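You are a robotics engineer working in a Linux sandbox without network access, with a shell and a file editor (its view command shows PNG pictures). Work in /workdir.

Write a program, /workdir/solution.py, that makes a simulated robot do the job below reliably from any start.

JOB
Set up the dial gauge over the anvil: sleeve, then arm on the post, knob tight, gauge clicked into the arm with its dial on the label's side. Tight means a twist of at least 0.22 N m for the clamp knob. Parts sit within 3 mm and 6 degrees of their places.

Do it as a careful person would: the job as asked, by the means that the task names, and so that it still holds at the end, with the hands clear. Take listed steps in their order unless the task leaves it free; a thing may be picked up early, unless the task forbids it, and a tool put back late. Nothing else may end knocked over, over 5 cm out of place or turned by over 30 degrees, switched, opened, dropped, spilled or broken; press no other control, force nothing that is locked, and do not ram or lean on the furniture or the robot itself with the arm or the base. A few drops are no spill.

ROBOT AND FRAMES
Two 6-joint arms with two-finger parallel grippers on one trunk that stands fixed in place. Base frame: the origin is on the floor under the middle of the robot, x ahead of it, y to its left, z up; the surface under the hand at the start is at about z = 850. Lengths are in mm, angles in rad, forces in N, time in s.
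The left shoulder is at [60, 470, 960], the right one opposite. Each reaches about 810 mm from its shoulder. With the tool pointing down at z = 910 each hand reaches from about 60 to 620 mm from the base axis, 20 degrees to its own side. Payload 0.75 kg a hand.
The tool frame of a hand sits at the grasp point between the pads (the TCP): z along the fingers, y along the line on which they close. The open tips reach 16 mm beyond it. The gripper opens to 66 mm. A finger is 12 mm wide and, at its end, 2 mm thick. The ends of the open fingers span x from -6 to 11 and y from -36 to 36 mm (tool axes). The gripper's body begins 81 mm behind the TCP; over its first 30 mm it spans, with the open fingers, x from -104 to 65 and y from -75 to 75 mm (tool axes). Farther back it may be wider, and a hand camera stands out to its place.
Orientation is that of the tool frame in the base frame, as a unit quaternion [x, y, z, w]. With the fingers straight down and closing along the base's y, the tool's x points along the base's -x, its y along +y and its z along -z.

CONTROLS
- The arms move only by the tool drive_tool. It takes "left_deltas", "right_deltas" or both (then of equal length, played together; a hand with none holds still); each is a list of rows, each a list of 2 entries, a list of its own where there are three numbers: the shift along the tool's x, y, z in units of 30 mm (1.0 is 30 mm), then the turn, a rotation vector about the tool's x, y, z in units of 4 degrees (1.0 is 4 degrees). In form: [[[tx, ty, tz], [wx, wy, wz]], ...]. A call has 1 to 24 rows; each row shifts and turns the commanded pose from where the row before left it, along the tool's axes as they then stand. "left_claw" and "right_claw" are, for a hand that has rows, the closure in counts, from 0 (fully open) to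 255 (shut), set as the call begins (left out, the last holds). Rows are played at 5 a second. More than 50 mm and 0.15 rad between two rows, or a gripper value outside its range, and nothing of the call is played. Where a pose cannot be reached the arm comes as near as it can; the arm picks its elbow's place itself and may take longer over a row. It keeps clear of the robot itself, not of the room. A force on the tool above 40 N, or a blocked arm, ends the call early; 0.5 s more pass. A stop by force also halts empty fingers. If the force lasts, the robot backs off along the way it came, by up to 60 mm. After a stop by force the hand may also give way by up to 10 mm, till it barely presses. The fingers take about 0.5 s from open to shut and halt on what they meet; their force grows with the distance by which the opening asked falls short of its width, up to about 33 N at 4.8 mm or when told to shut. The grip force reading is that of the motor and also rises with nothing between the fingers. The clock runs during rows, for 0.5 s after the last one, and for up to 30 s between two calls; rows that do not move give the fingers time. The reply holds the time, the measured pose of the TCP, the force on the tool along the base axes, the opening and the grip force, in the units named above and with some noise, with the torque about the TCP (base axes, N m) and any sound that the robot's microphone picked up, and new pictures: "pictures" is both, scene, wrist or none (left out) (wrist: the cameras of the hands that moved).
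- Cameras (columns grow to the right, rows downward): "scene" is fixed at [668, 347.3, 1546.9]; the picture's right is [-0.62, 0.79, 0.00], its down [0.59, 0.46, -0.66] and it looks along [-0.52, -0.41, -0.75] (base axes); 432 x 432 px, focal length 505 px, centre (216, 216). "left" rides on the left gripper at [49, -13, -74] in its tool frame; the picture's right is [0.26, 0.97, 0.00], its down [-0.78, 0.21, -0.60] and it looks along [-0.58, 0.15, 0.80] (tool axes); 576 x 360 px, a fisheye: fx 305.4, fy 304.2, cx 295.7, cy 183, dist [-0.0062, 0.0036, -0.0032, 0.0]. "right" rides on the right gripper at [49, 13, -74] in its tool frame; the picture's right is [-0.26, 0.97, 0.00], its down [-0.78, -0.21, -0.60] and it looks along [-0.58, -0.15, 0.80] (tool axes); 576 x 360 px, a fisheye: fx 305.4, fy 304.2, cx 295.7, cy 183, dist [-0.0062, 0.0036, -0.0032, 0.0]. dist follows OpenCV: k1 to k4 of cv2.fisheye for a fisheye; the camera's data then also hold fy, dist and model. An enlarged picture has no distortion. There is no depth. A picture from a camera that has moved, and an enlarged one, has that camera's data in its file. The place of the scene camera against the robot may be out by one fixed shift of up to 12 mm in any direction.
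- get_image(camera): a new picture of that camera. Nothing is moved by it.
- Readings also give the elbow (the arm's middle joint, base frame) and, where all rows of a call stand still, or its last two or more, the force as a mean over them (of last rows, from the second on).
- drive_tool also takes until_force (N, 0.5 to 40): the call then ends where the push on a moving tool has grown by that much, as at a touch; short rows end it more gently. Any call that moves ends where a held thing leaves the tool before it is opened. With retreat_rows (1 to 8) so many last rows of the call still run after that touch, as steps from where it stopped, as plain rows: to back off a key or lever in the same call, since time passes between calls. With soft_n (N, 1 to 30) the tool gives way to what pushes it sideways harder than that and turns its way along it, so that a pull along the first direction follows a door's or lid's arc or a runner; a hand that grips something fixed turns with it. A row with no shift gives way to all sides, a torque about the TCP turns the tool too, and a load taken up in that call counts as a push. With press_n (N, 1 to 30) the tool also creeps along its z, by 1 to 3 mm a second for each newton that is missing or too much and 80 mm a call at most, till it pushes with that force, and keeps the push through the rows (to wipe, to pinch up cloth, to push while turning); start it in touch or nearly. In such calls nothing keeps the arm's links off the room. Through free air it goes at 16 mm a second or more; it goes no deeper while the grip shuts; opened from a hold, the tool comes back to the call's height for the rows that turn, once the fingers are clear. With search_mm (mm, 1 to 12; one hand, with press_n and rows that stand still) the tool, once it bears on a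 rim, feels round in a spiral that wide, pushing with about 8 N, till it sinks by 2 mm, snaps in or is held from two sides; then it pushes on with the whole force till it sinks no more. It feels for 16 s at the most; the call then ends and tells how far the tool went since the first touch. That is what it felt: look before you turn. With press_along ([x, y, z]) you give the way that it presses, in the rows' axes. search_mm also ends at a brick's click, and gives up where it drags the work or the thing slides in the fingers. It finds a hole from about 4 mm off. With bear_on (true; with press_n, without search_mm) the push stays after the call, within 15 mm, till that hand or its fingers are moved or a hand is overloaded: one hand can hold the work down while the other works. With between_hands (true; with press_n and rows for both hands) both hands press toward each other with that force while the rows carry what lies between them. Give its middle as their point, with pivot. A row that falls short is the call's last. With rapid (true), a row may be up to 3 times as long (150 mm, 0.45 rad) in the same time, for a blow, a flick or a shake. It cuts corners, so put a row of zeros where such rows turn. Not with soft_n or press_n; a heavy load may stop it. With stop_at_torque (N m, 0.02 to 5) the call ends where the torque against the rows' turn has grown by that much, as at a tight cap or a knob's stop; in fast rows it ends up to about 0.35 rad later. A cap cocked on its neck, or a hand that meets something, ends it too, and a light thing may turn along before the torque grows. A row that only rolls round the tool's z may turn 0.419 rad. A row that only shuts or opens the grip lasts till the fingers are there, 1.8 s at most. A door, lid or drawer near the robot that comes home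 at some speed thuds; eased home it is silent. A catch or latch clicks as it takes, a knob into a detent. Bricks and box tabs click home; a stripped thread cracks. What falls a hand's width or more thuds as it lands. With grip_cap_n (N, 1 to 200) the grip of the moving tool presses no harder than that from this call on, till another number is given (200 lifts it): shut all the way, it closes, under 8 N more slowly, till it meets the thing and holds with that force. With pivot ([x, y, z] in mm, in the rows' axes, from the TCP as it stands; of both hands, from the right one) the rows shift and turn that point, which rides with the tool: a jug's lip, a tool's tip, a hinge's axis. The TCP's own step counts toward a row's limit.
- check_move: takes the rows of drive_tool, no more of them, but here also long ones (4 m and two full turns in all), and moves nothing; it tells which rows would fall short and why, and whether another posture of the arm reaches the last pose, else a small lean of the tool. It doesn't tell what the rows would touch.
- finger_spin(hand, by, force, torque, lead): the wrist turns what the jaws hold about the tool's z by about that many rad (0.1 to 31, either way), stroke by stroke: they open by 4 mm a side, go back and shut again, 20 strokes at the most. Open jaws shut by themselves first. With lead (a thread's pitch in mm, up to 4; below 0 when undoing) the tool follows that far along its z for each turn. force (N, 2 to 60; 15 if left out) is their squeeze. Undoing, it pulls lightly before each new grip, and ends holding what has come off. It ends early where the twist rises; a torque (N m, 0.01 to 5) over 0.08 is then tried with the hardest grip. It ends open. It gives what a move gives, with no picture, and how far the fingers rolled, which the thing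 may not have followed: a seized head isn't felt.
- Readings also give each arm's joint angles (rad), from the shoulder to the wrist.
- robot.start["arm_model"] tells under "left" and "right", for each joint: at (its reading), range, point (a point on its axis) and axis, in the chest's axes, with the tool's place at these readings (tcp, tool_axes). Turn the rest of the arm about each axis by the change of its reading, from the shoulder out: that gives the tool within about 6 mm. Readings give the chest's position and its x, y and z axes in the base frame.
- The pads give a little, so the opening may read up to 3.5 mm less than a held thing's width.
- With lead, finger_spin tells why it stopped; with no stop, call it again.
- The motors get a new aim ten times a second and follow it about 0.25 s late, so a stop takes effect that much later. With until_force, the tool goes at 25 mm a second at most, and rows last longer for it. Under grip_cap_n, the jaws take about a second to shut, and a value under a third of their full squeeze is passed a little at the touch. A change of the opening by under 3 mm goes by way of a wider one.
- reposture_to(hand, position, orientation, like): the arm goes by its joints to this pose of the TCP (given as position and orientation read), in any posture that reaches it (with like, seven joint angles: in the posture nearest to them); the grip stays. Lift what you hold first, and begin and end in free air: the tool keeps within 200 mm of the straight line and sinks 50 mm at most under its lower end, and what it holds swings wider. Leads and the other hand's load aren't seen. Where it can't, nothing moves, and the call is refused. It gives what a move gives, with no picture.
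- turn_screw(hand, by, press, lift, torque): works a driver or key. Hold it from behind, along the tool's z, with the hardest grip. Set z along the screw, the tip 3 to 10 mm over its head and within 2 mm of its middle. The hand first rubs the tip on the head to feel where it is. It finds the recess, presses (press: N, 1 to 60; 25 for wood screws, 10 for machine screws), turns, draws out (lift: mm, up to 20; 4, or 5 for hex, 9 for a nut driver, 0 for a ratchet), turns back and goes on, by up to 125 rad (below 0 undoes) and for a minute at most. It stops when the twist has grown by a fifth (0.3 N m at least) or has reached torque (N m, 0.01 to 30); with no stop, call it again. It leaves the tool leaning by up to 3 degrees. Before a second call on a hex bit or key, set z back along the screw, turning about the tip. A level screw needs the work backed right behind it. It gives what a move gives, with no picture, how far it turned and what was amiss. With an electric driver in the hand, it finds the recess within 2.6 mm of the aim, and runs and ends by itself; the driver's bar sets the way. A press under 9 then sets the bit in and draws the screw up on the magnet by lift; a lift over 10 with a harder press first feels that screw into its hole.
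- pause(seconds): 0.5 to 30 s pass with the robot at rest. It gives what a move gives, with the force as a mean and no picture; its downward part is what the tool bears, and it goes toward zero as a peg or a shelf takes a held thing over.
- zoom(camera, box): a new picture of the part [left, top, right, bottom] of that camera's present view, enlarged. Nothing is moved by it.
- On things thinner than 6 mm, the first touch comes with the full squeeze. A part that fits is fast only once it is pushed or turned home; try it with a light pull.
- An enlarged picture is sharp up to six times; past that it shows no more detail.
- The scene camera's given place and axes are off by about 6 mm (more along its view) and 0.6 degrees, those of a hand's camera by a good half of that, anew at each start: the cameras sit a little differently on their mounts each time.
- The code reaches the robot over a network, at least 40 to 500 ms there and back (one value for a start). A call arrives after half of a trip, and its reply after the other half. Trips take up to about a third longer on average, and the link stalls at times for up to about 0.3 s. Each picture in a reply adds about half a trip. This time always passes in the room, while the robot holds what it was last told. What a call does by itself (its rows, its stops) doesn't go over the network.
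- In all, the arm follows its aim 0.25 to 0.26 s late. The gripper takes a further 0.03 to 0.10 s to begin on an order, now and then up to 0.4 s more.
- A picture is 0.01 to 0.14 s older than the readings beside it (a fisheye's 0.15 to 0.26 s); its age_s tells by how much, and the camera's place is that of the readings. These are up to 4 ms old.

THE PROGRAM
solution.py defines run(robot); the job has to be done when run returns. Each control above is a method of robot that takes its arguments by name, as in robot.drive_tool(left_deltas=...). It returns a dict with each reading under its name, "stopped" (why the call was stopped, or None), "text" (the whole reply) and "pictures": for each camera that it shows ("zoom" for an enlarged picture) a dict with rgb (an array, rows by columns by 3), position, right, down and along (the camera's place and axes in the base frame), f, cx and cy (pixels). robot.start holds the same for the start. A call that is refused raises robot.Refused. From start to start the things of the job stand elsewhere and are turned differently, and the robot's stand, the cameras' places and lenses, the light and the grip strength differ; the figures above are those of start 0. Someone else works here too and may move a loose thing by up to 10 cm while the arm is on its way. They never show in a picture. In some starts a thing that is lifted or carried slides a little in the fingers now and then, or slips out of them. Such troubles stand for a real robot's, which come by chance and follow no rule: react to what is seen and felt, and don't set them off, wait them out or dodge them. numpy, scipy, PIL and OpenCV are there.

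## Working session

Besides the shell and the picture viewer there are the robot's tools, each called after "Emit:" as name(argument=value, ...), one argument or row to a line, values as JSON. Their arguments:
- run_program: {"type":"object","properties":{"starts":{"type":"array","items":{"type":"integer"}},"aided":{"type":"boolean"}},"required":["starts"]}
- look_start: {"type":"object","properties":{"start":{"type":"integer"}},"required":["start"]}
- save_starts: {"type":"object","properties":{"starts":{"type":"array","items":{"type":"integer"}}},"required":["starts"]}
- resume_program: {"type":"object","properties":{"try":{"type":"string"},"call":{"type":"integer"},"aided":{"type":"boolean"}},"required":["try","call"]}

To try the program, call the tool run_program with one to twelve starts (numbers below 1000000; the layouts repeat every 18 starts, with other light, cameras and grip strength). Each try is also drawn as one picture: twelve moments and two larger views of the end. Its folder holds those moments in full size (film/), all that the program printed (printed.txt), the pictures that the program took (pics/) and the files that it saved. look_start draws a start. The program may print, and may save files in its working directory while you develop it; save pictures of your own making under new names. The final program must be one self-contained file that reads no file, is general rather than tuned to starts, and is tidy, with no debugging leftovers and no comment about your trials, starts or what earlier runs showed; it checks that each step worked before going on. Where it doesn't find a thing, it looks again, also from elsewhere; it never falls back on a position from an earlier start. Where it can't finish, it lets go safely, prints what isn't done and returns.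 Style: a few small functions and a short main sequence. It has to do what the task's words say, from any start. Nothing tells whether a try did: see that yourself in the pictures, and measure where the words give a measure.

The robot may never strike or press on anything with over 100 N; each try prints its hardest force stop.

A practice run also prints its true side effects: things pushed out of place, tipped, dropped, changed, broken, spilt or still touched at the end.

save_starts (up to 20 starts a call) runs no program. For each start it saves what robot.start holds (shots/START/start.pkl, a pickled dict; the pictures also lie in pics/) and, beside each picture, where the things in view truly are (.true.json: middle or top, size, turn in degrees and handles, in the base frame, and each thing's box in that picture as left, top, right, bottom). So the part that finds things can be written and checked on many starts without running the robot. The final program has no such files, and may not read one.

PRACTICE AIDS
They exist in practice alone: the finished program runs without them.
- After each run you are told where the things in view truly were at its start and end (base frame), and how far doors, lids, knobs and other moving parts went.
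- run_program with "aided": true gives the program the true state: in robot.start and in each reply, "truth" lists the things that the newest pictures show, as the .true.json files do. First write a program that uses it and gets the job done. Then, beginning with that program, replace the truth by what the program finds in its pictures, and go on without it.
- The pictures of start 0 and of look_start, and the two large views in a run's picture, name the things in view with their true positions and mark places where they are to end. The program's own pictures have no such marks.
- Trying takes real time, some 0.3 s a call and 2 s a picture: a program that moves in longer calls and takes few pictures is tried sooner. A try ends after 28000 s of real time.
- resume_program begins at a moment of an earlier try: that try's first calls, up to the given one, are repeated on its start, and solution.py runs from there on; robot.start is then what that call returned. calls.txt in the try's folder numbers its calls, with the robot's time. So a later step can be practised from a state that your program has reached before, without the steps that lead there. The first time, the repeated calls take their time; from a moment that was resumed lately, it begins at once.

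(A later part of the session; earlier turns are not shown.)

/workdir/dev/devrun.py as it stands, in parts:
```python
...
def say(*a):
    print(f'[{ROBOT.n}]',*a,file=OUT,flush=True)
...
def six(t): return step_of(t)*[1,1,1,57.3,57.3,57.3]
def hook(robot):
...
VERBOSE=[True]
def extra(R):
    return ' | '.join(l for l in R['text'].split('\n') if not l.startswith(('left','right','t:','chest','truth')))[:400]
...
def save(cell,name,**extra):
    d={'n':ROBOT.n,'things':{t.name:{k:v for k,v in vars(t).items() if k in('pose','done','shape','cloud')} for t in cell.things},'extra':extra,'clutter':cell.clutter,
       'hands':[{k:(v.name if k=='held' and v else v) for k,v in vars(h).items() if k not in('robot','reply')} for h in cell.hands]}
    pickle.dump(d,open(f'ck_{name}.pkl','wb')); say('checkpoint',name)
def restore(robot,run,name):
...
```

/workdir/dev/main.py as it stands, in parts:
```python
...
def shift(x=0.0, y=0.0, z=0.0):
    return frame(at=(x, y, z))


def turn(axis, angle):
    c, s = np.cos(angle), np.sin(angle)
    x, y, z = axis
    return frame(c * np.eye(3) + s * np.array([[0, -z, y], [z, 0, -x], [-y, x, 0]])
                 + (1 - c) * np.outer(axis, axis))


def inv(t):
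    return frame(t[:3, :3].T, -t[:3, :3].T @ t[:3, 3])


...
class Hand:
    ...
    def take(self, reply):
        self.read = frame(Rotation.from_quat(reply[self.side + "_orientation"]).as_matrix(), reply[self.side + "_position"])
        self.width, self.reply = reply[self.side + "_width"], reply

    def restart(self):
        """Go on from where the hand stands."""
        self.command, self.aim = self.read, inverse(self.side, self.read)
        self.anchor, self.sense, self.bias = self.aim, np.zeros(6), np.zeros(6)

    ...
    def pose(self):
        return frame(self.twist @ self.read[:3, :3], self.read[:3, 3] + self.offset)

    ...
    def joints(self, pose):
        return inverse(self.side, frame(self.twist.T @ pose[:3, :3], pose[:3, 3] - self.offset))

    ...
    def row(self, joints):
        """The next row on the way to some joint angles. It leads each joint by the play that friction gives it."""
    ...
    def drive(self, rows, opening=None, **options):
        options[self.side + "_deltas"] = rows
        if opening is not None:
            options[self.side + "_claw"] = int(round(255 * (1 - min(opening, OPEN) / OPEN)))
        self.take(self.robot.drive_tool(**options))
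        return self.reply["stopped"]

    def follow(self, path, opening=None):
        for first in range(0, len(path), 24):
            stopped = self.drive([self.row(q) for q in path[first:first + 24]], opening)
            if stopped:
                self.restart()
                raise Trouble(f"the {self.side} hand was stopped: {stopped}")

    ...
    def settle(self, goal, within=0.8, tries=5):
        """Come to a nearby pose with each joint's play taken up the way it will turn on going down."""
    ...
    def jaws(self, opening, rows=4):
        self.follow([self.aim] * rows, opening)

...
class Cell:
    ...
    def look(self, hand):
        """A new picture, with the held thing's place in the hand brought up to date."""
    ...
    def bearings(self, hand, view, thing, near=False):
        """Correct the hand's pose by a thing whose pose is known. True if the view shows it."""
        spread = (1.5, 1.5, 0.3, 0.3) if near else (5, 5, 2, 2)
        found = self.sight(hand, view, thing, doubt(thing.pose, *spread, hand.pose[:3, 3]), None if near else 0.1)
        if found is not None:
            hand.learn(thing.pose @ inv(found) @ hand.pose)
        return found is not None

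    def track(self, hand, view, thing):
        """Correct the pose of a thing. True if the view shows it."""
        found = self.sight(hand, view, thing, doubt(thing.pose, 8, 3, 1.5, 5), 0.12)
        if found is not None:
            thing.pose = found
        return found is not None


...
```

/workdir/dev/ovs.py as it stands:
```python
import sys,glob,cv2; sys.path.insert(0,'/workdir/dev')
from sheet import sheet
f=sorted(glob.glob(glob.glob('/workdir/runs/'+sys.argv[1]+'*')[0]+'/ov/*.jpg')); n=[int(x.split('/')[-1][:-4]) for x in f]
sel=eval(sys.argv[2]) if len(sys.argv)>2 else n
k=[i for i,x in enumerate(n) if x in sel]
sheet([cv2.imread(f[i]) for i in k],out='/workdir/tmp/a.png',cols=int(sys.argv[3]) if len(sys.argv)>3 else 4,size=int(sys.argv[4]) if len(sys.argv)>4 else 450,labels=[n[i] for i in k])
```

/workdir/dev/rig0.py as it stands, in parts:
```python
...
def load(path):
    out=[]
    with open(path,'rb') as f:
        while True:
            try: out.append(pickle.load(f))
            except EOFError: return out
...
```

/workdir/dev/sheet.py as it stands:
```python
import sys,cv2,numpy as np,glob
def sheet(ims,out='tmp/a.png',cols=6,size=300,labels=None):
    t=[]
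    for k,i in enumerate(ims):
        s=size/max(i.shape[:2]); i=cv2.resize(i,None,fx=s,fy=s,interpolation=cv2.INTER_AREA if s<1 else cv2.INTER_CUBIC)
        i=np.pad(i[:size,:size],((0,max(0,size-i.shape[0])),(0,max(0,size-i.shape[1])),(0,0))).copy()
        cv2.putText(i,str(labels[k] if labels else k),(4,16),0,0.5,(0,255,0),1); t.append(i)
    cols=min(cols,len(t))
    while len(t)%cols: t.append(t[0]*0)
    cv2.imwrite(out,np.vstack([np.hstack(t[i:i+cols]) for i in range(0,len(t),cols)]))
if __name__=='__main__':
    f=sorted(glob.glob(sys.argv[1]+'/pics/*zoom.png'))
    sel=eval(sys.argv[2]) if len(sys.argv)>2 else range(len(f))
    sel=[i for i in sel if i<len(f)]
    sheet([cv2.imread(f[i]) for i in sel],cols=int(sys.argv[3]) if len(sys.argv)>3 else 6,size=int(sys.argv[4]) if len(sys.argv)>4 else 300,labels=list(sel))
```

Emit:
resume_program(
  try="015_start2",
  call=122,
  aided=true,
)

```text
start 2: the program ran to its end; ended at 261 s after 33 calls; force stops 0; side effects: none; picture: runs/016_start2/film.png
truly, at the start (base frame, mm): height sleeve middle [304.0, 110.0, 867.0], turned -25.0 degrees; gauge arm middle [285.0, 21.0, 859.0], turned 20.0 degrees; clamp knob middle [261.0, -82.0, 863.0], turned -175.0 degrees; dial gauge middle [330.0, -111.0, 860.0], turned -179.0 degrees; gauge stand middle [405.0, -85.0, 902.0], turned -90.0 degrees; gauge rest middle [390.0, -220.0, 876.0], turned -90.0 degrees; parts scale tare button middle [514.0, 45.0, 869.0], slid to -0.0 (shut 0.0, open 2.0); lot card middle [535.0, -65.0, 851.0], turned -86.0 degrees; gap gauge middle [550.0, 248.0, 882.0], turned -82.0 degrees; parts scale middle [600.0, 100.0, 859.0], turned -90.0 degrees; granite surface plate middle [550.0, 280.0, 865.0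], turned -90.0 degrees; ink pad middle [600.0, -200.0, 858.0], turned -90.0 degrees; gauge block middle [574.0, 320.0, 884.0], turned -84.0 degrees
truly, at the end (base frame, mm): height sleeve middle [405.0, -47.0, 907.0], turned 15.0 degrees; gauge arm middle [405.0, -81.0, 933.0], turned -90.0 degrees; clamp knob middle [405.0, -47.0, 962.0], turned 59.0 degrees; dial gauge middle [330.0, -111.0, 860.0], turned -179.0 degrees; gauge stand middle [405.0, -85.0, 902.0], turned -90.0 degrees; parts scale tare button middle [514.0, 45.0, 869.0], slid to -0.0 (shut 0.0, open 2.0); lot card middle [535.0, -65.0, 851.0], turned -86.0 degrees; gauge rest middle [390.0, -220.0, 876.0], turned -90.0 degrees; parts scale middle [600.0, 100.0, 859.0], turned -90.0 degrees; gap gauge middle [550.0, 248.0, 882.0], turned -82.0 degrees; gauge block middle [520.0, 320.0, 884.0], turned -90.0 degrees; granite surface plate middle [550.0, 280.0, 865.0], turned -90.0 degrees; gauge block middle [547.0, 320.0, 884.0], turned -87.0 degrees; gauge block middle [574.0, 320.0, 884.0], turned -84.0 degrees; short shim middle [645.0, 264.0, 851.0], turned -93.0 degrees; short shim middle [661.0, 266.0, 851.0], turned -93.0 degrees
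truly, parts that move: parts scale tare button slides from 0 (shut) to 2 (open) mm: -0 at the start, -0 to -0 on the way, -0 at the end
```

```bash
cd /workdir && cat runs/016_start2/out.txt; python3 dev/ovs.py 016_start2 'n' 4 400
```

```text
[122] -120 [ 50.7  42.0  41.9  -0.7  95.8 129.5]
[122] -80 [ 50.8  41.6  42.7  -0.7  95.4 169.7]
[122] -40 [  51.1   41.6   42.5   -0.7   95.5 -150.1]
[122] 0 [  51.2   42.2   41.5   -0.7   95.9 -109.9]
[122] 40 [ 51.2  42.9  40.1  -0.7  96.6 -69.9]
[122] 80 [ 51.1  43.6  38.9  -0.7  97.1 -30.0]
[122] 120 [50.9 43.8 38.6 -0.7 97.3  9.8]
[122] 160 [50.7 43.4 39.2 -0.7 97.0 49.6]
[122] 200 [50.6 42.7 40.6 -0.7 96.4 89.5]
[122] 240 [ 50.7  42.0  41.9  -0.7  95.8 129.5]
[123]    drive r 11  [ 402.6  -46.8 1002.9] err [ 0.5 -0.6  1.4] F [ 3.2  5.7 -1.7] T [0.02, -0.06, -0.08] w 48.3  
[124]   see r stand 0.72 598 [-0.3 -0.0 -0.4  0.0  0.4  0.4] 
[125]    drive r 3  [403.1 -46.4 977.9] err [ 1.0 -0.2  1.4] F [10.7 15.0  2.5] T [-0.1, -0.01, -0.1] w 48.3  
[126]    drive r 6  [402.4 -46.0 977.2] err [0.3 0.2 0.7] F [ 8.8 12.2  0.5] T [0.0, -0.09, 0.03] w 48.3  
[127]   see r stand 0.63 554 [-0.2 -0.3 -0.5 -0.1  0.0 -0.0] 
[127]   see r knob 0.79 125 [-0.2  0.8  0.0 -0.2  0.1 -0.3] 
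[127] knob [  0.4  -0.6   8.5   0.2   0.1 -40.3]
[128]    drive r 6  [402.8 -45.3 976.2] err [ 0.7  0.9 -0.3] F [ 9.6 11.5  2.0] T [-0.07, 0.01, 0.05] w 48.3  
[129]    drive r 6  [401.3 -46.1 977.8] err [-0.8  0.1  1.3] F [5.9 8.1 0.6] T [0.0, -0.09, 0.1] w 48.3  
[130]    drive r 6  [402.4 -46.6 976.1] err [ 0.3 -0.4 -0.4] F [ 8.8 12.2  2.4] T [0.01, -0.07, 0.11] w 48.3  
[131]    drive r 4  [402.0 -45.2 976.1] err [-0.1  1.0 -0.4] F [3.7 5.9 0.3] T [0.06, -0.05, 0.03] w 32.2  
[132]    drive r 10 {'pictures': 'wrist'} [404.1 -43.1 975.9] err [0.1 1.1 1.4] F [-6.0 -6.6  0.5] T [-0.01, -0.16, 0.11] w 32.2  
[132] 55 [-1.0 -0.4  0.6  0.2 -0.4 -0.3]
[133]    drive r 10 {'pictures': 'wrist'} [406.8 -43.4 975.6] err [0.0 1.1 1.1] F [1.6 4.5 5.2] T [-0.41, -0.25, 0.11] w 32.2  
[133] 110 [-1.0  0.6  0.9  0.1 -0.5 -0.3]
[134]    drive r 10 {'pictures': 'wrist'} [407.8 -46.1 975.6] err [-0.2  0.9  1.1] F [ 3.2  4.8 -0.7] T [-0.17, -0.22, 0.12] w 32.2  
[134] 165 [ 0.2  0.9  0.9 -0.3 -0.2 -0.2]
[135]    drive r 10 {'pictures': 'wrist'} [406.8 -48.7 975.2] err [0.0 0.8 0.7] F [6.2 8.2 0.0] T [0.34, -0.45, 0.13] w 32.2  
[135] 220 [ 0.6  0.5  1.3 -0.3  0.5 -0.0]
[136]    drive r 4  [406.4 -49.0 975.5] err [-0.4  0.5  1.0] F [ 6.7 10.6  1.4] T [0.11, -0.03, 0.12] w 48.3  
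[137]    drive r 1 {'pictures': 'wrist'} [406.4 -49.1 975.6] err [-0.4  0.4  1.1] F [7.0 8.6 1.1] T [0.08, -0.02, 0.07] w 48.3  
[137] [('e arm', [405.0, -81.0, 933.0], -90.0, 3), (' knob', [405.0, -47.0, 963.0], -82.0, 0), ('stand', [405.0, -85.0, 902.0], -90.0, 0)]
[138]    drive r 24  [403.9 -45.8 976.8] err [-0.3 -1.7  0.3] F [ 1.9  2.1 -2.0] T [0.05, -0.09, -0.08] w 48.3  
[139]    drive r 8  [401.1 -45.6 976.5] err [-1.1  0.5 -0.0] F [6.1 6.5 0.6] T [0.03, -0.09, -0.1] w 48.3  
[140]    drive r 1  [401.1 -45.6 976.1] err [-1.0  0.6 -0.4] F [11.0 13.6  2.3] T [-0.05, 0.07, -0.05] w 48.3  
[141]    drive r 6  [402.1 -46.1 977.0] err [-0.0  0.1  0.5] F [ 9.3 10.8  2.0] T [-0.04, -0.09, 0.07] w 48.3  
[142]   see r stand 0.63 550 [-0.4  0.1  0.2 -0.1  0.1  0.0] 
[142]   see r knob 0.77 126 [ -0.1   0.6  -0.9   0.2   0.2 -14.0] 
[142] knob [  0.6  -0.5   7.7   0.2  -0.2 -54.4]
[143]    drive r 4  [402.2 -45.6 976.6] err [-0.2  0.7  0.3] F [10.5 15.0  3.4] T [-0.6, 0.23, 0.04] w 32.4  
[144]    drive r 10 {'pictures': 'wrist'} [404.2 -43.5 976.1] err [0.3 0.6 2.5] F [-4.3 -5.9  2.2] T [-0.01, -0.31, 0.12] w 32.4  
[144] 55 [-0.5 -0.5 -0.5  0.2 -0.2  0.2]
[145]    drive r 10 {'pictures': 'wrist'} [406.9 -43.9 976.0] err [0.2 0.6 2.4] F [-4.3 -3.9  3.9] T [-0.07, -0.23, 0.14] w 32.4  
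[145] 110 [-0.6  0.2 -0.4  0.1 -0.2 -0.0]
[146]    drive r 10 {'pictures': 'wrist'} [407.6 -46.3 976.1] err [-0.4  0.7  2.5] F [6.7 9.0 0.1] T [-0.31, -0.22, 0.1] w 32.4  
[146] 165 [ 0.4  0.7 -0.5 -0.3 -0.3 -0.0]
[147]    drive r 10 {'pictures': 'wrist'} [406.5 -48.5 975.6] err [-0.2  0.9  2.0] F [11.6 13.6  3.2] T [-0.23, -0.07, 0.12] w 32.4  
[147] 220 [ 0.9  0.4  0.0 -0.7  0.5 -0.0]
[148]    drive r 4  [406.2 -49.4 974.0] err [-0.5  0.0  0.4] F [10.2 13.7  2.1] T [0.02, 0.07, 0.09] w 47.4  
[149]    drive r 1 {'pictures': 'wrist'} [406.3 -49.5 974.0] err [-0.4 -0.1  0.4] F [ 9.7 11.7  2.3] T [0.01, 0.09, 0.08] w 47.4  
[149] [('e arm', [405.0, -81.0, 933.0], -90.0, 3), (' knob', [405.0, -47.0, 962.0], 59.0, 0), ('stand', [405.0, -85.0, 902.0], -90.0, 0)]
[150]    drive r 24  [403.7 -44.3 975.8] err [-0.4 -0.2  0.2] F [ 8.0 11.3  1.2] T [-0.03, 0.05, -0.11] w 47.4  
[151]    drive r 8  [400.1 -46.3 976.7] err [-2.0 -0.3  1.1] F [ 1.7  1.7 -1.8] T [0.05, -0.02, -0.11] w 47.4  
[152]    drive r 1  [400.3 -46.0 976.2] err [-1.8  0.2  0.5] F [10.3 13.3  2.7] T [-0.02, 0.05, -0.08] w 47.4  
[153]    drive r 6  [401.6 -47.0 975.8] err [-0.5 -0.8  0.2] F [ 9.4 11.3  1.9] T [-0.06, -0.01, 0.04] w 47.4  
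[154]    drive r 6  [402.4 -46.4 975.1] err [ 0.3 -0.2 -0.5] F [8.3 9.9 1.8] T [-0.1, 0.02, 0.08] w 47.4  
[155]   see r stand 0.64 550 [ 0.3 -0.1 -0.0  0.0  0.1  0.0] 
[155]   see r knob 0.78 117 [ -0.2   0.7  -0.8  -0.3  -0.1 -13.2] 
[155] knob [  0.7  -0.4   6.9   0.3  -0.0 -67.6]
[155] checkpoint k3
```

View /workdir/tmp/a.png

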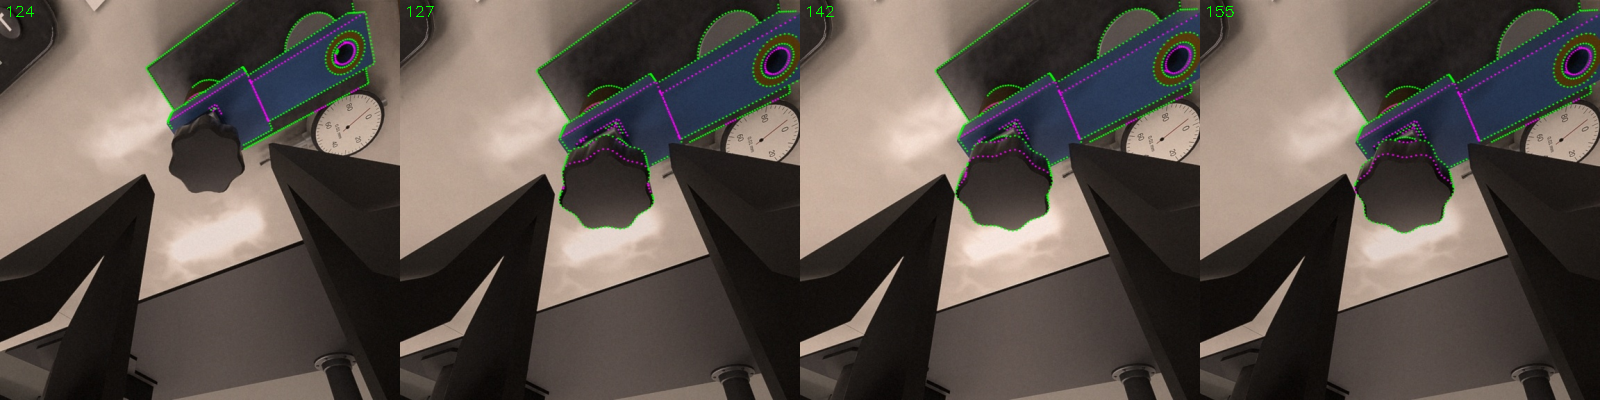

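```bash
cd /workdir && cat > solution.py <<'E'
import sys; sys.path.insert(0,'/workdir/dev')
import devrun
from devrun import *
def run(robot):
    robot=hook(robot); cell,ex=restore(robot,'016_start2','k3'); h=cell.hands[1]; goal=ex['goal']; K=cell.knob; S=cell.stand; z=ex['z']
    def truth():
        h.drive([h.row(h.aim)],pictures='wrist')
        return [(t['name'][-5:],t['centre'],t['yaw'],t['tilt']) for t in h.reply.get('truth',[]) if t['name'] in('clamp knob','gauge stand','gauge arm')]
    g=K.grasps[0].tool
    def tool(a,z): return shift(z=z)@goal@turn(Z,-np.radians(a))@g
    for rep in range(12):
      h.jaws(0); a=0; st=None
      while a<240:
        path=[h.joints(tool(a+d,z-(a+d)/360*1.25)) for d in np.arange(5,121,5)]
        a+=120
        st=h.drive([h.row(q) for q in path],stop_at_torque=.1)
        if st: break
      if st: break
      VERBOSE[0]=False
      h.jaws(48); say(truth())
      h.follow([h.joints(tool(d,z)) for d in np.arange(a,-1,-7.5)]); h.settle(tool(0,z))
      v=cell.look(h); cell.bearings(h,v,S,near=True); K.pose=K.pose@turn(Z,-np.radians(240)); cell.track(h,v,K); say('knob',six(inv(goal)@K.pose)); z=K.pose[2,3]-goal[2,3]
      VERBOSE[0]=True
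    h.restart(); say(truth())
    save(cell,'k4',goal=goal,z=z)
E
```

```text
(no output)
```

Emit:
resume_program(
  try="016_start2",
  call=155,
  aided=true,
)

```text
start 2: the program ran to its end; ended at 266 s after 3 calls; force stops 0; side effects: gauge knob is still touched; picture: runs/017_start2/film.png
truly, at the start (base frame, mm): height sleeve middle [304.0, 110.0, 867.0], turned -25.0 degrees; gauge arm middle [285.0, 21.0, 859.0], turned 20.0 degrees; clamp knob middle [261.0, -82.0, 863.0], turned -175.0 degrees; dial gauge middle [330.0, -111.0, 860.0], turned -179.0 degrees; gauge stand middle [405.0, -85.0, 902.0], turned -90.0 degrees; gauge rest middle [390.0, -220.0, 876.0], turned -90.0 degrees; parts scale tare button middle [514.0, 45.0, 869.0], slid to -0.0 (shut 0.0, open 2.0); lot card middle [535.0, -65.0, 851.0], turned -86.0 degrees; gap gauge middle [550.0, 248.0, 882.0], turned -82.0 degrees; parts scale middle [600.0, 100.0, 859.0], turned -90.0 degrees; granite surface plate middle [550.0, 280.0, 865.0], turned -90.0 degrees; ink pad middle [600.0, -200.0, 858.0], turned -90.0 degrees; gauge block middle [574.0, 320.0, 884.0], turned -84.0 degrees
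truly, at the end (base frame, mm): height sleeve middle [405.0, -47.0, 907.0], turned 15.0 degrees; gauge arm middle [405.0, -81.0, 933.0], turned -90.0 degrees; clamp knob middle [404.0, -47.0, 962.0], turned 44.0 degrees; dial gauge middle [330.0, -111.0, 860.0], turned -179.0 degrees; gauge stand middle [405.0, -85.0, 902.0], turned -90.0 degrees; parts scale tare button middle [514.0, 45.0, 869.0], slid to -0.0 (shut 0.0, open 2.0); lot card middle [535.0, -65.0, 851.0], turned -86.0 degrees; gauge rest middle [390.0, -220.0, 876.0], turned -90.0 degrees; parts scale middle [600.0, 100.0, 859.0], turned -90.0 degrees; gap gauge middle [550.0, 248.0, 882.0], turned -82.0 degrees; gauge block middle [520.0, 320.0, 884.0], turned -90.0 degrees; granite surface plate middle [550.0, 280.0, 865.0], turned -90.0 degrees; gauge block middle [547.0, 320.0, 884.0], turned -87.0 degrees; gauge block middle [574.0, 320.0, 884.0], turned -84.0 degrees; short shim middle [645.0, 264.0, 851.0], turned -93.0 degrees; short shim middle [661.0, 266.0, 851.0], turned -93.0 degrees
truly, parts that move: parts scale tare button slides from 0 (shut) to 2 (open) mm: -0 at the start, -0 to -0 on the way, -0 at the end
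```

```bash
cd /workdir && cat runs/017_start2/out.txt; python3 - <<'E'
import sys; sys.path.insert(0,'dev')
from rig0 import load
L=load('runs/017_start2/log.pkl')
print(L[2][2]['text'])
E
```

```text
[156]    drive r 4  [401.9 -45.6 975.2] err [ 0.1  0.5 -0.5] F [10.7 14.7  2.3] T [-0.59, 0.17, 0.09] w 32.2  
[157]    drive r 24 {'stop_at_torque': 0.1} [402.5 -44.3 975.1] err [-4.6  0.5  0.6] F [2.2 2.7 3.6] T [0.47, -0.19, -0.08] w 32.2 stopped in row 4 (right hand): the torque grew by the amount asked; the commanded pose is now the measured one stopped in row 4 (right hand): the torque grew by the amount asked; the commanded pose is now the measured one
[158]    drive r 1 {'pictures': 'wrist'} [402.4 -44.4 975.1] err [-0.1 -0.1  0.0] F [3.0 3.6 2.9] T [0.26, -0.05, -0.12] w 32.2  
[158] [('e arm', [405.0, -81.0, 933.0], -90.0, 3), (' knob', [404.0, -47.0, 962.0], 44.0, 0), ('stand', [405.0, -85.0, 902.0], -90.0, 0)]
[158] checkpoint k4
t: 264.7
left_position: [229.6, 384.1, 1079.7]
left_orientation: [-0.029, 1.0, -0.01, -0.006]
left_contact_force: [0.0, -0.4, 0.6]
left_wrist_torque: [0.01, 0.02, 0.01]
left_width: 66.0
left_grasp_force: 0.0
left_joint angles: [0.445, -0.555, 0.0, 2.016, 0.023, 1.684, 0.504]
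left_elbow: [-37.0, 515.9, 1246.2]
right_position: [403.0, -45.1, 973.3]
right_orientation: [0.954, -0.301, 0.0, 0.002]
right_contact_force: [2.2, 2.7, 3.6]
right_wrist_torque: [0.47, -0.19, -0.08]
right_width: 32.2
right_grasp_force: 33.1
right_joint angles: [0.892, 0.754, 0.0, 0.698, -0.002, 1.693, -1.641]
right_elbow: [216.1, -275.9, 1138.0]
right joints allow a turn about the tool's z of: [4.712, -1.396]
chest position: [-0.2, -0.2, 960.0]
chest axes: [[1.0, 0.0, 0.0001], [0.0, 1.0, 0.0001], [-0.0001, -0.0001, 1.0]]
stopped in row 4 (right hand): the torque grew by the amount asked; the commanded pose is now the measured one
```

```bash
cd /workdir && sed -i 's/stop_at_torque=.1)/stop_at_torque=.3)/' solution.py
```

```text
(no output)
```

Emit:
resume_program(
  try="016_start2",
  call=155,
  aided=true,
)

```text
start 2: the program ran to its end; ended at 475 s after 85 calls; force stops 0; side effects: gauge knob is still touched; picture: runs/018_start2/film.png
truly, at the start (base frame, mm): height sleeve middle [304.0, 110.0, 867.0], turned -25.0 degrees; gauge arm middle [285.0, 21.0, 859.0], turned 20.0 degrees; clamp knob middle [261.0, -82.0, 863.0], turned -175.0 degrees; dial gauge middle [330.0, -111.0, 860.0], turned -179.0 degrees; gauge stand middle [405.0, -85.0, 902.0], turned -90.0 degrees; gauge rest middle [390.0, -220.0, 876.0], turned -90.0 degrees; parts scale tare button middle [514.0, 45.0, 869.0], slid to -0.0 (shut 0.0, open 2.0); lot card middle [535.0, -65.0, 851.0], turned -86.0 degrees; gap gauge middle [550.0, 248.0, 882.0], turned -82.0 degrees; parts scale middle [600.0, 100.0, 859.0], turned -90.0 degrees; granite surface plate middle [550.0, 280.0, 865.0], turned -90.0 degrees; ink pad middle [600.0, -200.0, 858.0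], turned -90.0 degrees; gauge block middle [574.0, 320.0, 884.0], turned -84.0 degrees
truly, at the end (base frame, mm): height sleeve middle [400.0, -48.0, 907.0], turned 17.0 degrees; gauge arm middle [400.0, -81.0, 934.0], turned -90.0 degrees; clamp knob middle [400.0, -48.0, 956.0], turned 143.0 degrees; dial gauge middle [330.0, -111.0, 860.0], turned -179.0 degrees; gauge stand middle [401.0, -86.0, 902.0], turned -88.0 degrees; parts scale tare button middle [514.0, 45.0, 869.0], slid to -0.0 (shut 0.0, open 2.0); lot card middle [535.0, -65.0, 851.0], turned -86.0 degrees; gauge rest middle [390.0, -220.0, 876.0], turned -90.0 degrees; ink pad middle [600.0, -200.0, 858.0], turned -90.0 degrees; parts scale middle [600.0, 100.0, 859.0], turned -90.0 degrees; sponge middle [700.0, -70.0, 866.0]; gap gauge middle [550.0, 248.0, 882.0], turned -82.0 degrees; gauge block middle [520.0, 320.0, 884.0], turned -90.0 degrees; granite surface plate middle [550.0, 280.0, 865.0], turned -90.0 degrees; gauge block middle [547.0, 320.0, 884.0], turned -87.0 degrees; gauge block middle [574.0, 320.0, 884.0], turned -84.0 degrees
truly, parts that move: parts scale tare button slides from 0 (shut) to 2 (open) mm: -0 at the start, -0 to -0 on the way, -0 at the end
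```

```bash
cd /workdir && cut -c1-210 runs/018_start2/out.txt
```

```text
[156]    drive r 4  [402.0 -45.4 975.2] err [ 0.2  0.7 -0.5] F [11.0 14.3  1.9] T [-0.61, 0.13, 0.06] w 32.2  
[157]    drive r 24 {'stop_at_torque': 0.3} [406.7 -43.7 974.7] err [-0.4  1.1  0.2] F [-6.4 -6.0  0.2] T [-0.06, -0.4, 0.14] w 32.2  
[158]    drive r 24 {'stop_at_torque': 0.3} [405.9 -48.6 974.4] err [0.1 1.3 0.3] F [ 0.4  2.0 -0.3] T [0.4, -0.63, 0.1] w 32.2  
[160]    drive r 1 {'pictures': 'wrist'} [406.9 -51.2 975.1] err [ 1.1 -1.3  1.0] F [ 6.0  7.7 -0.8] T [-0.1, 0.01, 0.02] w 48.3  
[160] [('e arm', [405.0, -80.0, 933.0], -90.0, 3), (' knob', [405.0, -47.0, 961.0], -179.0, 0), ('stand', [405.0, -85.0, 902.0], -90.0, 0)]
[168]   see r stand 0.65 545 [-0.1  0.1  0.1 -0.0 -0.0 -0.1] 
[168]   see r knob 0.75 119 [-0.1 -0.1 -1.0  0.2 -0.1  1.4] 
[168] knob [ 0.7 -0.5  5.9 -0.1 -0.1 53.8]
[169]    drive r 4  [402.3 -45.4 975.6] err [0.1 0.9 0.7] F [6.2 8.7 1.2] T [-0.17, 0.02, 0.03] w 32.2  
[170]    drive r 24 {'stop_at_torque': 0.3} [406.2 -44.2 975.0] err [-0.9  0.7  1.5] F [5.8 8.3 9.1] T [-0.26, -0.1, 0.1] w 32.2  
[171]    drive r 24 {'stop_at_torque': 0.3} [404.6 -48.2 974.3] err [-1.2  1.7  1.2] F [10.9 15.8  1.4] T [0.08, -0.56, 0.12] w 32.2  
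[173]    drive r 1 {'pictures': 'wrist'} [406.8 -51.8 974.4] err [ 1.0 -1.9  1.3] F [10.0 13.1  2.1] T [-0.03, -0.02, 0.09] w 48.3  
[173] [('e arm', [404.0, -81.0, 933.0], -90.0, 3), (' knob', [404.0, -47.0, 961.0], -60.0, 0), ('stand', [404.0, -85.0, 902.0], -89.0, 0)]
[179]   see r stand 0.63 524 [-0.6 -0.3  0.1  0.1  0.1  0.2] 
[179]   see r knob 0.80 126 [-0.4  0.2 -1.0 -0.1 -0.2 -0.5] 
[179] knob [  1.0  -0.6   4.8   0.2  -0.1 173.3]
[180]    drive r 4  [402.6 -45.2 974.4] err [-0.1  0.6  0.5] F [11.1 15.0  3.4] T [-0.69, 0.15, 0.07] w 32.4  
[181]    drive r 24 {'stop_at_torque': 0.3} [406.3 -44.0 973.8] err [-0.9  0.9  1.3] F [-1.6 -0.7  4.5] T [-0.18, -0.22, 0.12] w 32.4  
[182]    drive r 24 {'stop_at_torque': 0.3} [405.1 -48.2 973.3] err [-0.7  1.7  1.3] F [12.1 15.9  1.7] T [-0.17, -0.27, 0.12] w 32.4  
[184]    drive r 1 {'pictures': 'wrist'} [405.0 -52.0 974.0] err [-0.8 -2.1  2.0] F [ 0.5  1.5 -1.9] T [0.05, 0.03, 0.07] w 47.6  
[184] [('e arm', [404.0, -81.0, 933.0], -89.0, 3), (' knob', [404.0, -47.0, 960.0], 61.0, 0), ('stand', [404.0, -85.0, 902.0], -89.0, 0)]
[190]   see r stand 0.63 526 [-0.3  0.1 -0.2  0.0  0.1  0.1] 
[190]   see r knob 0.69 127 [-0.4  0.4 -1.0  0.1 -0.3  0.4] 
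[190] knob [  1.3  -1.0   3.7  -0.3   0.3 -66.3]
[191]    drive r 4  [402.4 -45.2 972.5] err [-0.0  0.8 -0.9] F [10.1 13.0  0.6] T [-0.43, 0.17, 0.13] w 32.2  
[192]    drive r 24 {'stop_at_torque': 0.3} [406.5 -43.9 971.7] err [-0.6  1.0  0.1] F [-1.0 -1.5  4.0] T [-0.16, -0.17, 0.09] w 32.2  
[193]    drive r 24 {'stop_at_torque': 0.3} [405.6 -47.9 971.3] err [-0.2  2.0  0.1] F [ 4.7  6.7 -0.4] T [0.35, -0.5, 0.12] w 32.2  
[195]    drive r 1 {'pictures': 'wrist'} [406.0 -49.2 971.6] err [0.2 0.7 0.4] F [6.1 7.7 0.1] T [0.05, -0.03, 0.03] w 48.3  
[195] [('e arm', [404.0, -81.0, 933.0], -89.0, 3), (' knob', [403.0, -47.0, 959.0], -177.0, 0), ('stand', [404.0, -85.0, 902.0], -89.0, 0)]
[200]   see r stand 0.58 557 [-0.6  0.4 -0.0  0.0 -0.1  0.2] 
[200]   see r knob 0.57 163 [-1.0  1.1 -1.7  0.3 -0.1  1.2] 
[200] knob [ 2.4 -2.2  1.5 -0.3  0.5 54.9]
[201]    drive r 4  [403.3 -45.0 973.5] err [0.7 0.8 0.8] F [ 9.5 12.2 -0.2] T [-0.15, 0.1, 0.08] w 32.2  
[202]    drive r 24 {'stop_at_torque': 0.3} [406.2 -44.0 972.8] err [-0.9  0.9  2.8] F [-1.2  0.7  7.6] T [-0.13, -0.22, 0.13] w 32.2  
[203]    drive r 24 {'stop_at_torque': 0.3} [405.3 -47.1 972.5] err [-0.5  2.9  3.0] F [ 9.2 13.7 -0.7] T [0.02, -0.46, 0.14] w 32.2  
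[205]    drive r 1 {'pictures': 'wrist'} [406.2 -50.2 972.4] err [ 0.4 -0.2  2.9] F [8.0 9.7 1.7] T [0.12, -0.03, 0.1] w 48.3  
[205] [('e arm', [404.0, -81.0, 933.0], -89.0, 3), (' knob', [403.0, -47.0, 958.0], -57.0, 0), ('stand', [404.0, -85.0, 902.0], -89.0, 0)]
[211]   see r stand 0.48 596 [-1.1  0.8 -1.5  0.1 -0.0  0.2] 
[211]   see r knob 0.45 182 [-2.9  3.4 -2.4 -0.5 -0.0 -0.3] 
[211] knob [  5.3  -4.9  -2.5   0.8   0.0 174.6]
[212]    drive r 4  [402.2 -43.1 975.2] err [-0.8  1.5  1.2] F [5.9 8.9 0.6] T [-0.22, 0.09, 0.02] w 32.2  
[213]    drive r 24 {'stop_at_torque': 0.3} [407.4 -41.6 974.3] err [0.4 3.4 6.7] F [-7.7 -8.4  1.7] T [-0.26, -0.61, 0.09] w 32.2  
[214]    drive r 24 {'stop_at_torque': 0.3} [406.0 -46.7 973.6] err [0.3 3.3 6.4] F [ 9.8 13.7  2.7] T [0.16, -0.57, 0.14] w 32.2  
[216]    drive r 1 {'pictures': 'wrist'} [407.0 -49.6 973.3] err [1.3 0.4 6.1] F [8.7 9.1 1.5] T [0.1, 0.01, 0.07] w 48.3  
[216] [('e arm', [403.0, -81.0, 933.0], -89.0, 2), (' knob', [403.0, -47.0, 957.0], 66.0, 0), ('stand', [403.0, -85.0, 902.0], -89.0, 0)]
[224]   see r stand 0.30 662 [-4.2  2.8 -1.9  0.1 -0.2  0.2] REJECTED
[224]   see r knob 0.35 182 [ 1.6 -0.8  1.6  0.3  0.2  2.0] REJECTED
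[224] knob [  5.3  -4.9  -2.5  -0.3   0.5 -65.4]
[225]    drive r 4  [401.3 -44.1 968.3] err [-0.7  2.2  0.3] F [11.1 18.0  1.3] T [-0.51, 0.15, -0.1] w 30.6  
[226]    drive r 24 {'stop_at_torque': 0.3} [405.1 -42.4 967.6] err [-1.9  2.6  0.0] F [-5.6 -4.4  1.8] T [-0.18, -0.36, 0.12] w 30.4  
[227]    drive r 24 {'stop_at_torque': 0.3} [404.4 -47.1 967.2] err [-1.3  2.9  0.0] F [10.8 14.3  1.1] T [0.14, -0.44, 0.16] w 30.4  
[229]    drive r 1 {'pictures': 'wrist'} [405.4 -50.4 968.8] err [-0.3 -0.4  1.6] F [6.2 7.4 0.6] T [0.08, -0.02, 0.08] w 47.4  
[229] [('e arm', [401.0, -81.0, 934.0], -89.0, 0), (' knob', [400.0, -48.0, 956.0], -173.0, 0), ('stand', [402.0, -86.0, 902.0], -88.0, 0)]
[237]   see r stand 0.34 665 [-5.9  2.6 -2.0  0.1 -0.2  0.1] REJECTED
[237]   see r knob 0.36 192 [-3.4 -1.9 -0.7  0.1 -0.2  0.8] REJECTED
[237] knob [ 5.3 -4.9 -2.5  0.3  0.5 54.6]
[238]    drive r 4  [401.2 -44.7 967.8] err [-0.8  1.6 -0.2] F [ 1.3  3.2 -0.2] T [-0.08, -0.04, 0.07] w 30.8  
[239]    drive r 24 {'stop_at_torque': 0.3} [401.9 -43.6 967.3] err [-5.1  1.4 -0.3] F [2.4 4.9 2.5] T [-0.1, 0.3, -0.6] w 30.8 stopped in row 11 (right hand): the torque grew by the amount asked; the commanded
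[240]    drive r 1 {'pictures': 'wrist'} [401.9 -43.6 967.3] err [ 0.0 -0.0  0.0] F [2.4 4.2 2.2] T [-0.05, 0.17, -0.45] w 30.8  
[240] [('e arm', [400.0, -81.0, 934.0], -90.0, 0), (' knob', [400.0, -48.0, 956.0], 143.0, 0), ('stand', [401.0, -86.0, 902.0], -88.0, 0)]
[240] checkpoint k4
```

```bash
cd /workdir && cat > solution.py <<'E'
import sys; sys.path.insert(0,'/workdir/dev')
import devrun
from devrun import *
def run(robot):
    robot=hook(robot); cell,ex=restore(robot,'018_start2','k4'); h=cell.hands[1]; h.take(robot.start); r0=h.read
    for k in range(34):
        R=robot.drive_tool(right_deltas=[[[0,0,0],[0,0,.75 if k>=0 else 0]]]+[[[0,0,0],[0,0,0]]]*3,pivot=[3,0,0],pictures='wrist' if k%3==2 else 'none'); h.take(R)
        say(3*k+3,six(inv(r0)@h.read),R['right_contact_force'],R['right_wrist_torque'],h.width,extra(R),[(t['name'][-5:],t['centre'],t['yaw']) for t in R.get('truth',[]) if t['name'] in('clamp knob','gauge stand','gauge arm')] if k%3==2 else '')
        if R['stopped']: break
E
```

```text
(no output)
```

Emit:
resume_program(
  try="018_start2",
  call=238,
  aided=true,
)

```text
start 2: the program ran to its end; ended at 519 s after 34 calls; force stops 0; side effects: gauge knob is still touched; picture: runs/019_start2/film.png
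truly, at the start (base frame, mm): height sleeve middle [304.0, 110.0, 867.0], turned -25.0 degrees; gauge arm middle [285.0, 21.0, 859.0], turned 20.0 degrees; clamp knob middle [261.0, -82.0, 863.0], turned -175.0 degrees; dial gauge middle [330.0, -111.0, 860.0], turned -179.0 degrees; gauge stand middle [405.0, -85.0, 902.0], turned -90.0 degrees; gauge rest middle [390.0, -220.0, 876.0], turned -90.0 degrees; parts scale tare button middle [514.0, 45.0, 869.0], slid to -0.0 (shut 0.0, open 2.0); lot card middle [535.0, -65.0, 851.0], turned -86.0 degrees; gap gauge middle [550.0, 248.0, 882.0], turned -82.0 degrees; parts scale middle [600.0, 100.0, 859.0], turned -90.0 degrees; granite surface plate middle [550.0, 280.0, 865.0], turned -90.0 degrees; ink pad middle [600.0, -200.0, 858.0], turned -90.0 degrees; gauge block middle [574.0, 320.0, 884.0], turned -84.0 degrees
truly, at the end (base frame, mm): height sleeve middle [409.0, -59.0, 907.0], turned -29.0 degrees; gauge arm middle [385.0, -81.0, 934.0], turned -136.0 degrees; clamp knob middle [408.0, -58.0, 956.0], turned 90.0 degrees; dial gauge middle [274.0, -92.0, 860.0], turned -156.0 degrees; gauge stand middle [382.0, -85.0, 902.0], turned -135.0 degrees; lot card middle [535.0, -65.0, 851.0], turned -86.0 degrees; parts scale tare button middle [514.0, 45.0, 869.0], slid to -0.0 (shut 0.0, open 2.0); gauge rest middle [390.0, -220.0, 876.0], turned -90.0 degrees; ink pad middle [600.0, -200.0, 858.0], turned -90.0 degrees; parts scale middle [600.0, 100.0, 859.0], turned -90.0 degrees; sponge middle [700.0, -70.0, 866.0]; gap gauge middle [550.0, 248.0, 882.0], turned -82.0 degrees; gauge block middle [520.0, 320.0, 884.0], turned -90.0 degrees; rubber stamp middle [730.0, -210.0, 889.0], turned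 -90.0 degrees; gauge block middle [547.0, 320.0, 884.0], turned -87.0 degrees; granite surface plate middle [550.0, 280.0, 865.0], turned -90.0 degrees
truly, parts that move: parts scale tare button slides from 0 (shut) to 2 (open) mm: -0 at the start, -0 to -0 on the way, -0 at the end
```

```bash
cd /workdir && cut -c1-260 runs/019_start2/out.txt
```

```text
[241] 3 [ 0.0  0.0  0.0  0.1 -0.0  2.7] [1.6, 3.1, -1.5] [0.01, 0.02, 0.15] 30.8  
[242] 6 [-0.1 -0.1  0.1  0.1 -0.0  5.6] [1.8, 3.8, 0.1] [0.03, -0.02, 0.2] 30.8  
[243] 9 [-0.1 -0.1  0.1  0.1 -0.0  8.4] [0.3, 1.5, -1.2] [0.07, -0.07, 0.17] 30.8  [('e arm', [401.0, -82.0, 934.0], -89.0), (' knob', [399.0, -48.0, 957.0], 179.0), ('stand', [401.0, -86.0, 903.0], -87.0)]
[244] 12 [-0.2 -0.2  0.1  0.1 -0.0 11.6] [0.1, 2.2, -1.8] [0.08, -0.07, 0.18] 30.8  
[245] 15 [-0.2 -0.2  0.1  0.1 -0.1 14.6] [0.0, 1.9, -1.3] [0.08, -0.08, 0.18] 30.8  
[246] 18 [-0.3 -0.2  0.2  0.1 -0.1 17.4] [1.0, 1.5, -1.3] [0.07, -0.08, 0.19] 30.8  [('e arm', [400.0, -82.0, 934.0], -88.0), (' knob', [399.0, -48.0, 956.0], 170.0), ('stand', [401.0, -86.0, 903.0], -87.0)]
[247] 21 [-0.5 -0.0  0.2 -0.0 -0.1 20.6] [-5.6, -5.9, -4.1] [0.41, -0.35, 0.14] 30.8  
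[248] 24 [-0.4 -0.1  0.3 -0.0 -0.1 23.6] [6.4, 9.6, 0.6] [-0.08, 0.0, 0.12] 30.8  
[249] 27 [-0.9  0.5  0.5 -0.2 -0.2 26.5] [5.6, 8.6, 0.6] [0.12, -0.24, 0.12] 30.8  [('e arm', [400.0, -83.0, 934.0], -87.0), (' knob', [398.0, -49.0, 956.0], 161.0), ('stand', [400.0, -87.0, 903.0], -87.0)]
[250] 30 [-1.1  0.5  0.5 -0.3 -0.2 29.5] [-5.4, -3.2, -3.4] [0.26, -0.31, 0.14] 30.8  
[251] 33 [-1.1  0.5  0.6 -0.3 -0.3 32.6] [-3.9, -5.3, -3.6] [0.12, -0.21, 0.14] 30.8  
[252] 36 [-1.0  0.5  0.6 -0.3 -0.3 35.2] [-2.2, -1.2, -0.2] [0.02, -0.1, 0.13] 30.8  [('e arm', [399.0, -83.0, 934.0], -88.0), (' knob', [398.0, -49.0, 956.0], 152.0), ('stand', [400.0, -87.0, 902.0], -87.0)]
[253] 39 [ 0.7  0.9 -0.0 -0.2 -0.2 38.5] [-8.2, -9.2, -5.1] [0.06, 0.08, 0.21] 30.8  
[254] 42 [ 3.4  1.3  0.4 -0.0  0.1 41.6] [0.7, 0.4, -0.2] [-0.13, 0.18, 0.43] 30.8  
[255] 45 [ 4.4  2.6  0.7 -0.4  0.2 44.4] [-4.3, -6.1, -3.6] [-0.01, -0.2, 0.44] 30.8  [('e arm', [401.0, -86.0, 934.0], -93.0), (' knob', [403.0, -53.0, 956.0], 143.0), ('stand', [401.0, -91.0, 902.0], -92.0)]
[256] 48 [ 5.4  3.0  0.5 -0.3  0.5 47.9] [-7.2, -10.4, -5.3] [0.09, 0.03, 0.4] 30.8  
[257] 51 [ 9.1  4.5  0.3 -0.3  0.6 51.0] [-7.2, -12.1, -5.6] [0.08, -0.16, 0.39] 30.8  
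[258] 54 [ 9.6  4.8  0.5 -0.4  0.6 53.8] [5.8, 3.7, 0.5] [-0.24, 0.19, 0.54] 30.8  [('e arm', [402.0, -90.0, 934.0], -99.0), (' knob', [407.0, -57.0, 956.0], 134.0), ('stand', [402.0, -94.0, 902.0], -98.0)]
[259] 57 [ 9.6  4.8  0.5 -0.5  0.5 56.6] [1.5, 0.6, 0.1] [-0.14, 0.05, 0.54] 30.8  
[260] 60 [ 9.9  4.4  0.5 -0.3  0.6 59.6] [-2.3, -6.7, -1.6] [-0.09, 0.14, 0.56] 30.8  
[261] 63 [10.3  4.5  0.5 -0.4  0.6 63.1] [0.4, -3.1, 0.1] [-0.18, 0.12, 0.42] 30.8  [('e arm', [400.0, -89.0, 934.0], -104.0), (' knob', [408.0, -57.0, 956.0], 125.0), ('stand', [399.0, -94.0, 902.0], -102.0)]
[262] 66 [10.8  4.6  0.8 -0.4  0.6 65.9] [1.6, -1.0, 0.5] [-0.09, 0.04, 0.58] 30.8  
[263] 69 [11.1  4.6  0.8 -0.3  0.6 68.8] [2.0, -0.2, -0.2] [-0.05, 0.0, 0.62] 30.8  
[264] 72 [11.5  4.5  0.7 -0.3  0.6 71.5] [1.8, -0.7, 0.2] [-0.13, 0.04, 0.59] 30.8  [('e arm', [397.0, -88.0, 934.0], -111.0), (' knob', [408.0, -57.0, 956.0], 118.0), ('stand', [396.0, -93.0, 902.0], -109.0)]
[265] 75 [11.7  4.4  0.7 -0.5  0.7 75.1] [-7.9, -13.5, -7.3] [0.1, -0.29, 0.52] 30.8  
[266] 78 [11.9  4.4  0.8 -0.3  0.8 77.9] [3.8, 0.8, -0.6] [-0.08, 0.01, 0.64] 30.8  
[267] 81 [12.2  4.4  0.7 -0.2  0.6 80.7] [2.8, 1.2, 1.0] [-0.11, 0.02, 0.59] 30.6  [('e arm', [393.0, -87.0, 934.0], -118.0), (' knob', [409.0, -57.0, 956.0], 110.0), ('stand', [392.0, -91.0, 902.0], -117.0)]
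[268] 84 [12.3  4.8  0.7 -0.4  0.8 83.8] [-4.1, -9.0, -1.8] [0.03, -0.16, 0.57] 30.6  
[269] 87 [12.3  4.8  0.5 -0.4  1.0 87.1] [-3.8, -9.7, -2.6] [0.01, -0.08, 0.55] 30.6  
[270] 90 [12.3  5.0  0.5 -0.6  1.0 90.0] [-4.3, -9.3, -2.6] [0.05, -0.12, 0.54] 30.6  [('e arm', [389.0, -85.0, 934.0], -126.0), (' knob', [409.0, -58.0, 956.0], 101.0), ('stand', [387.0, -89.0, 902.0], -124.0)]
[271] 93 [12.3  5.2  0.6 -0.6  1.0 93.1] [-5.5, -9.0, -3.2] [0.06, -0.06, 0.57] 30.6  
[272] 96 [12.4  5.2  0.6 -0.7  1.2 95.9] [-10.6, -15.0, -5.5] [-0.02, -0.2, 0.53] 30.6  
[273] 99 [12.4  4.7  0.6 -0.6  1.0 99.0] [4.1, 0.5, 0.8] [-0.15, 0.07, 0.5] 30.6  [('e arm', [386.0, -82.0, 934.0], -133.0), (' knob', [409.0, -58.0, 956.0], 93.0), ('stand', [383.0, -86.0, 902.0], -132.0)]
[274] 102 [ 12.3   5.0   0.6  -0.7   1.0 102.0] [-5.3, -9.4, -3.1] [0.02, -0.08, 0.51] 30.6  
```

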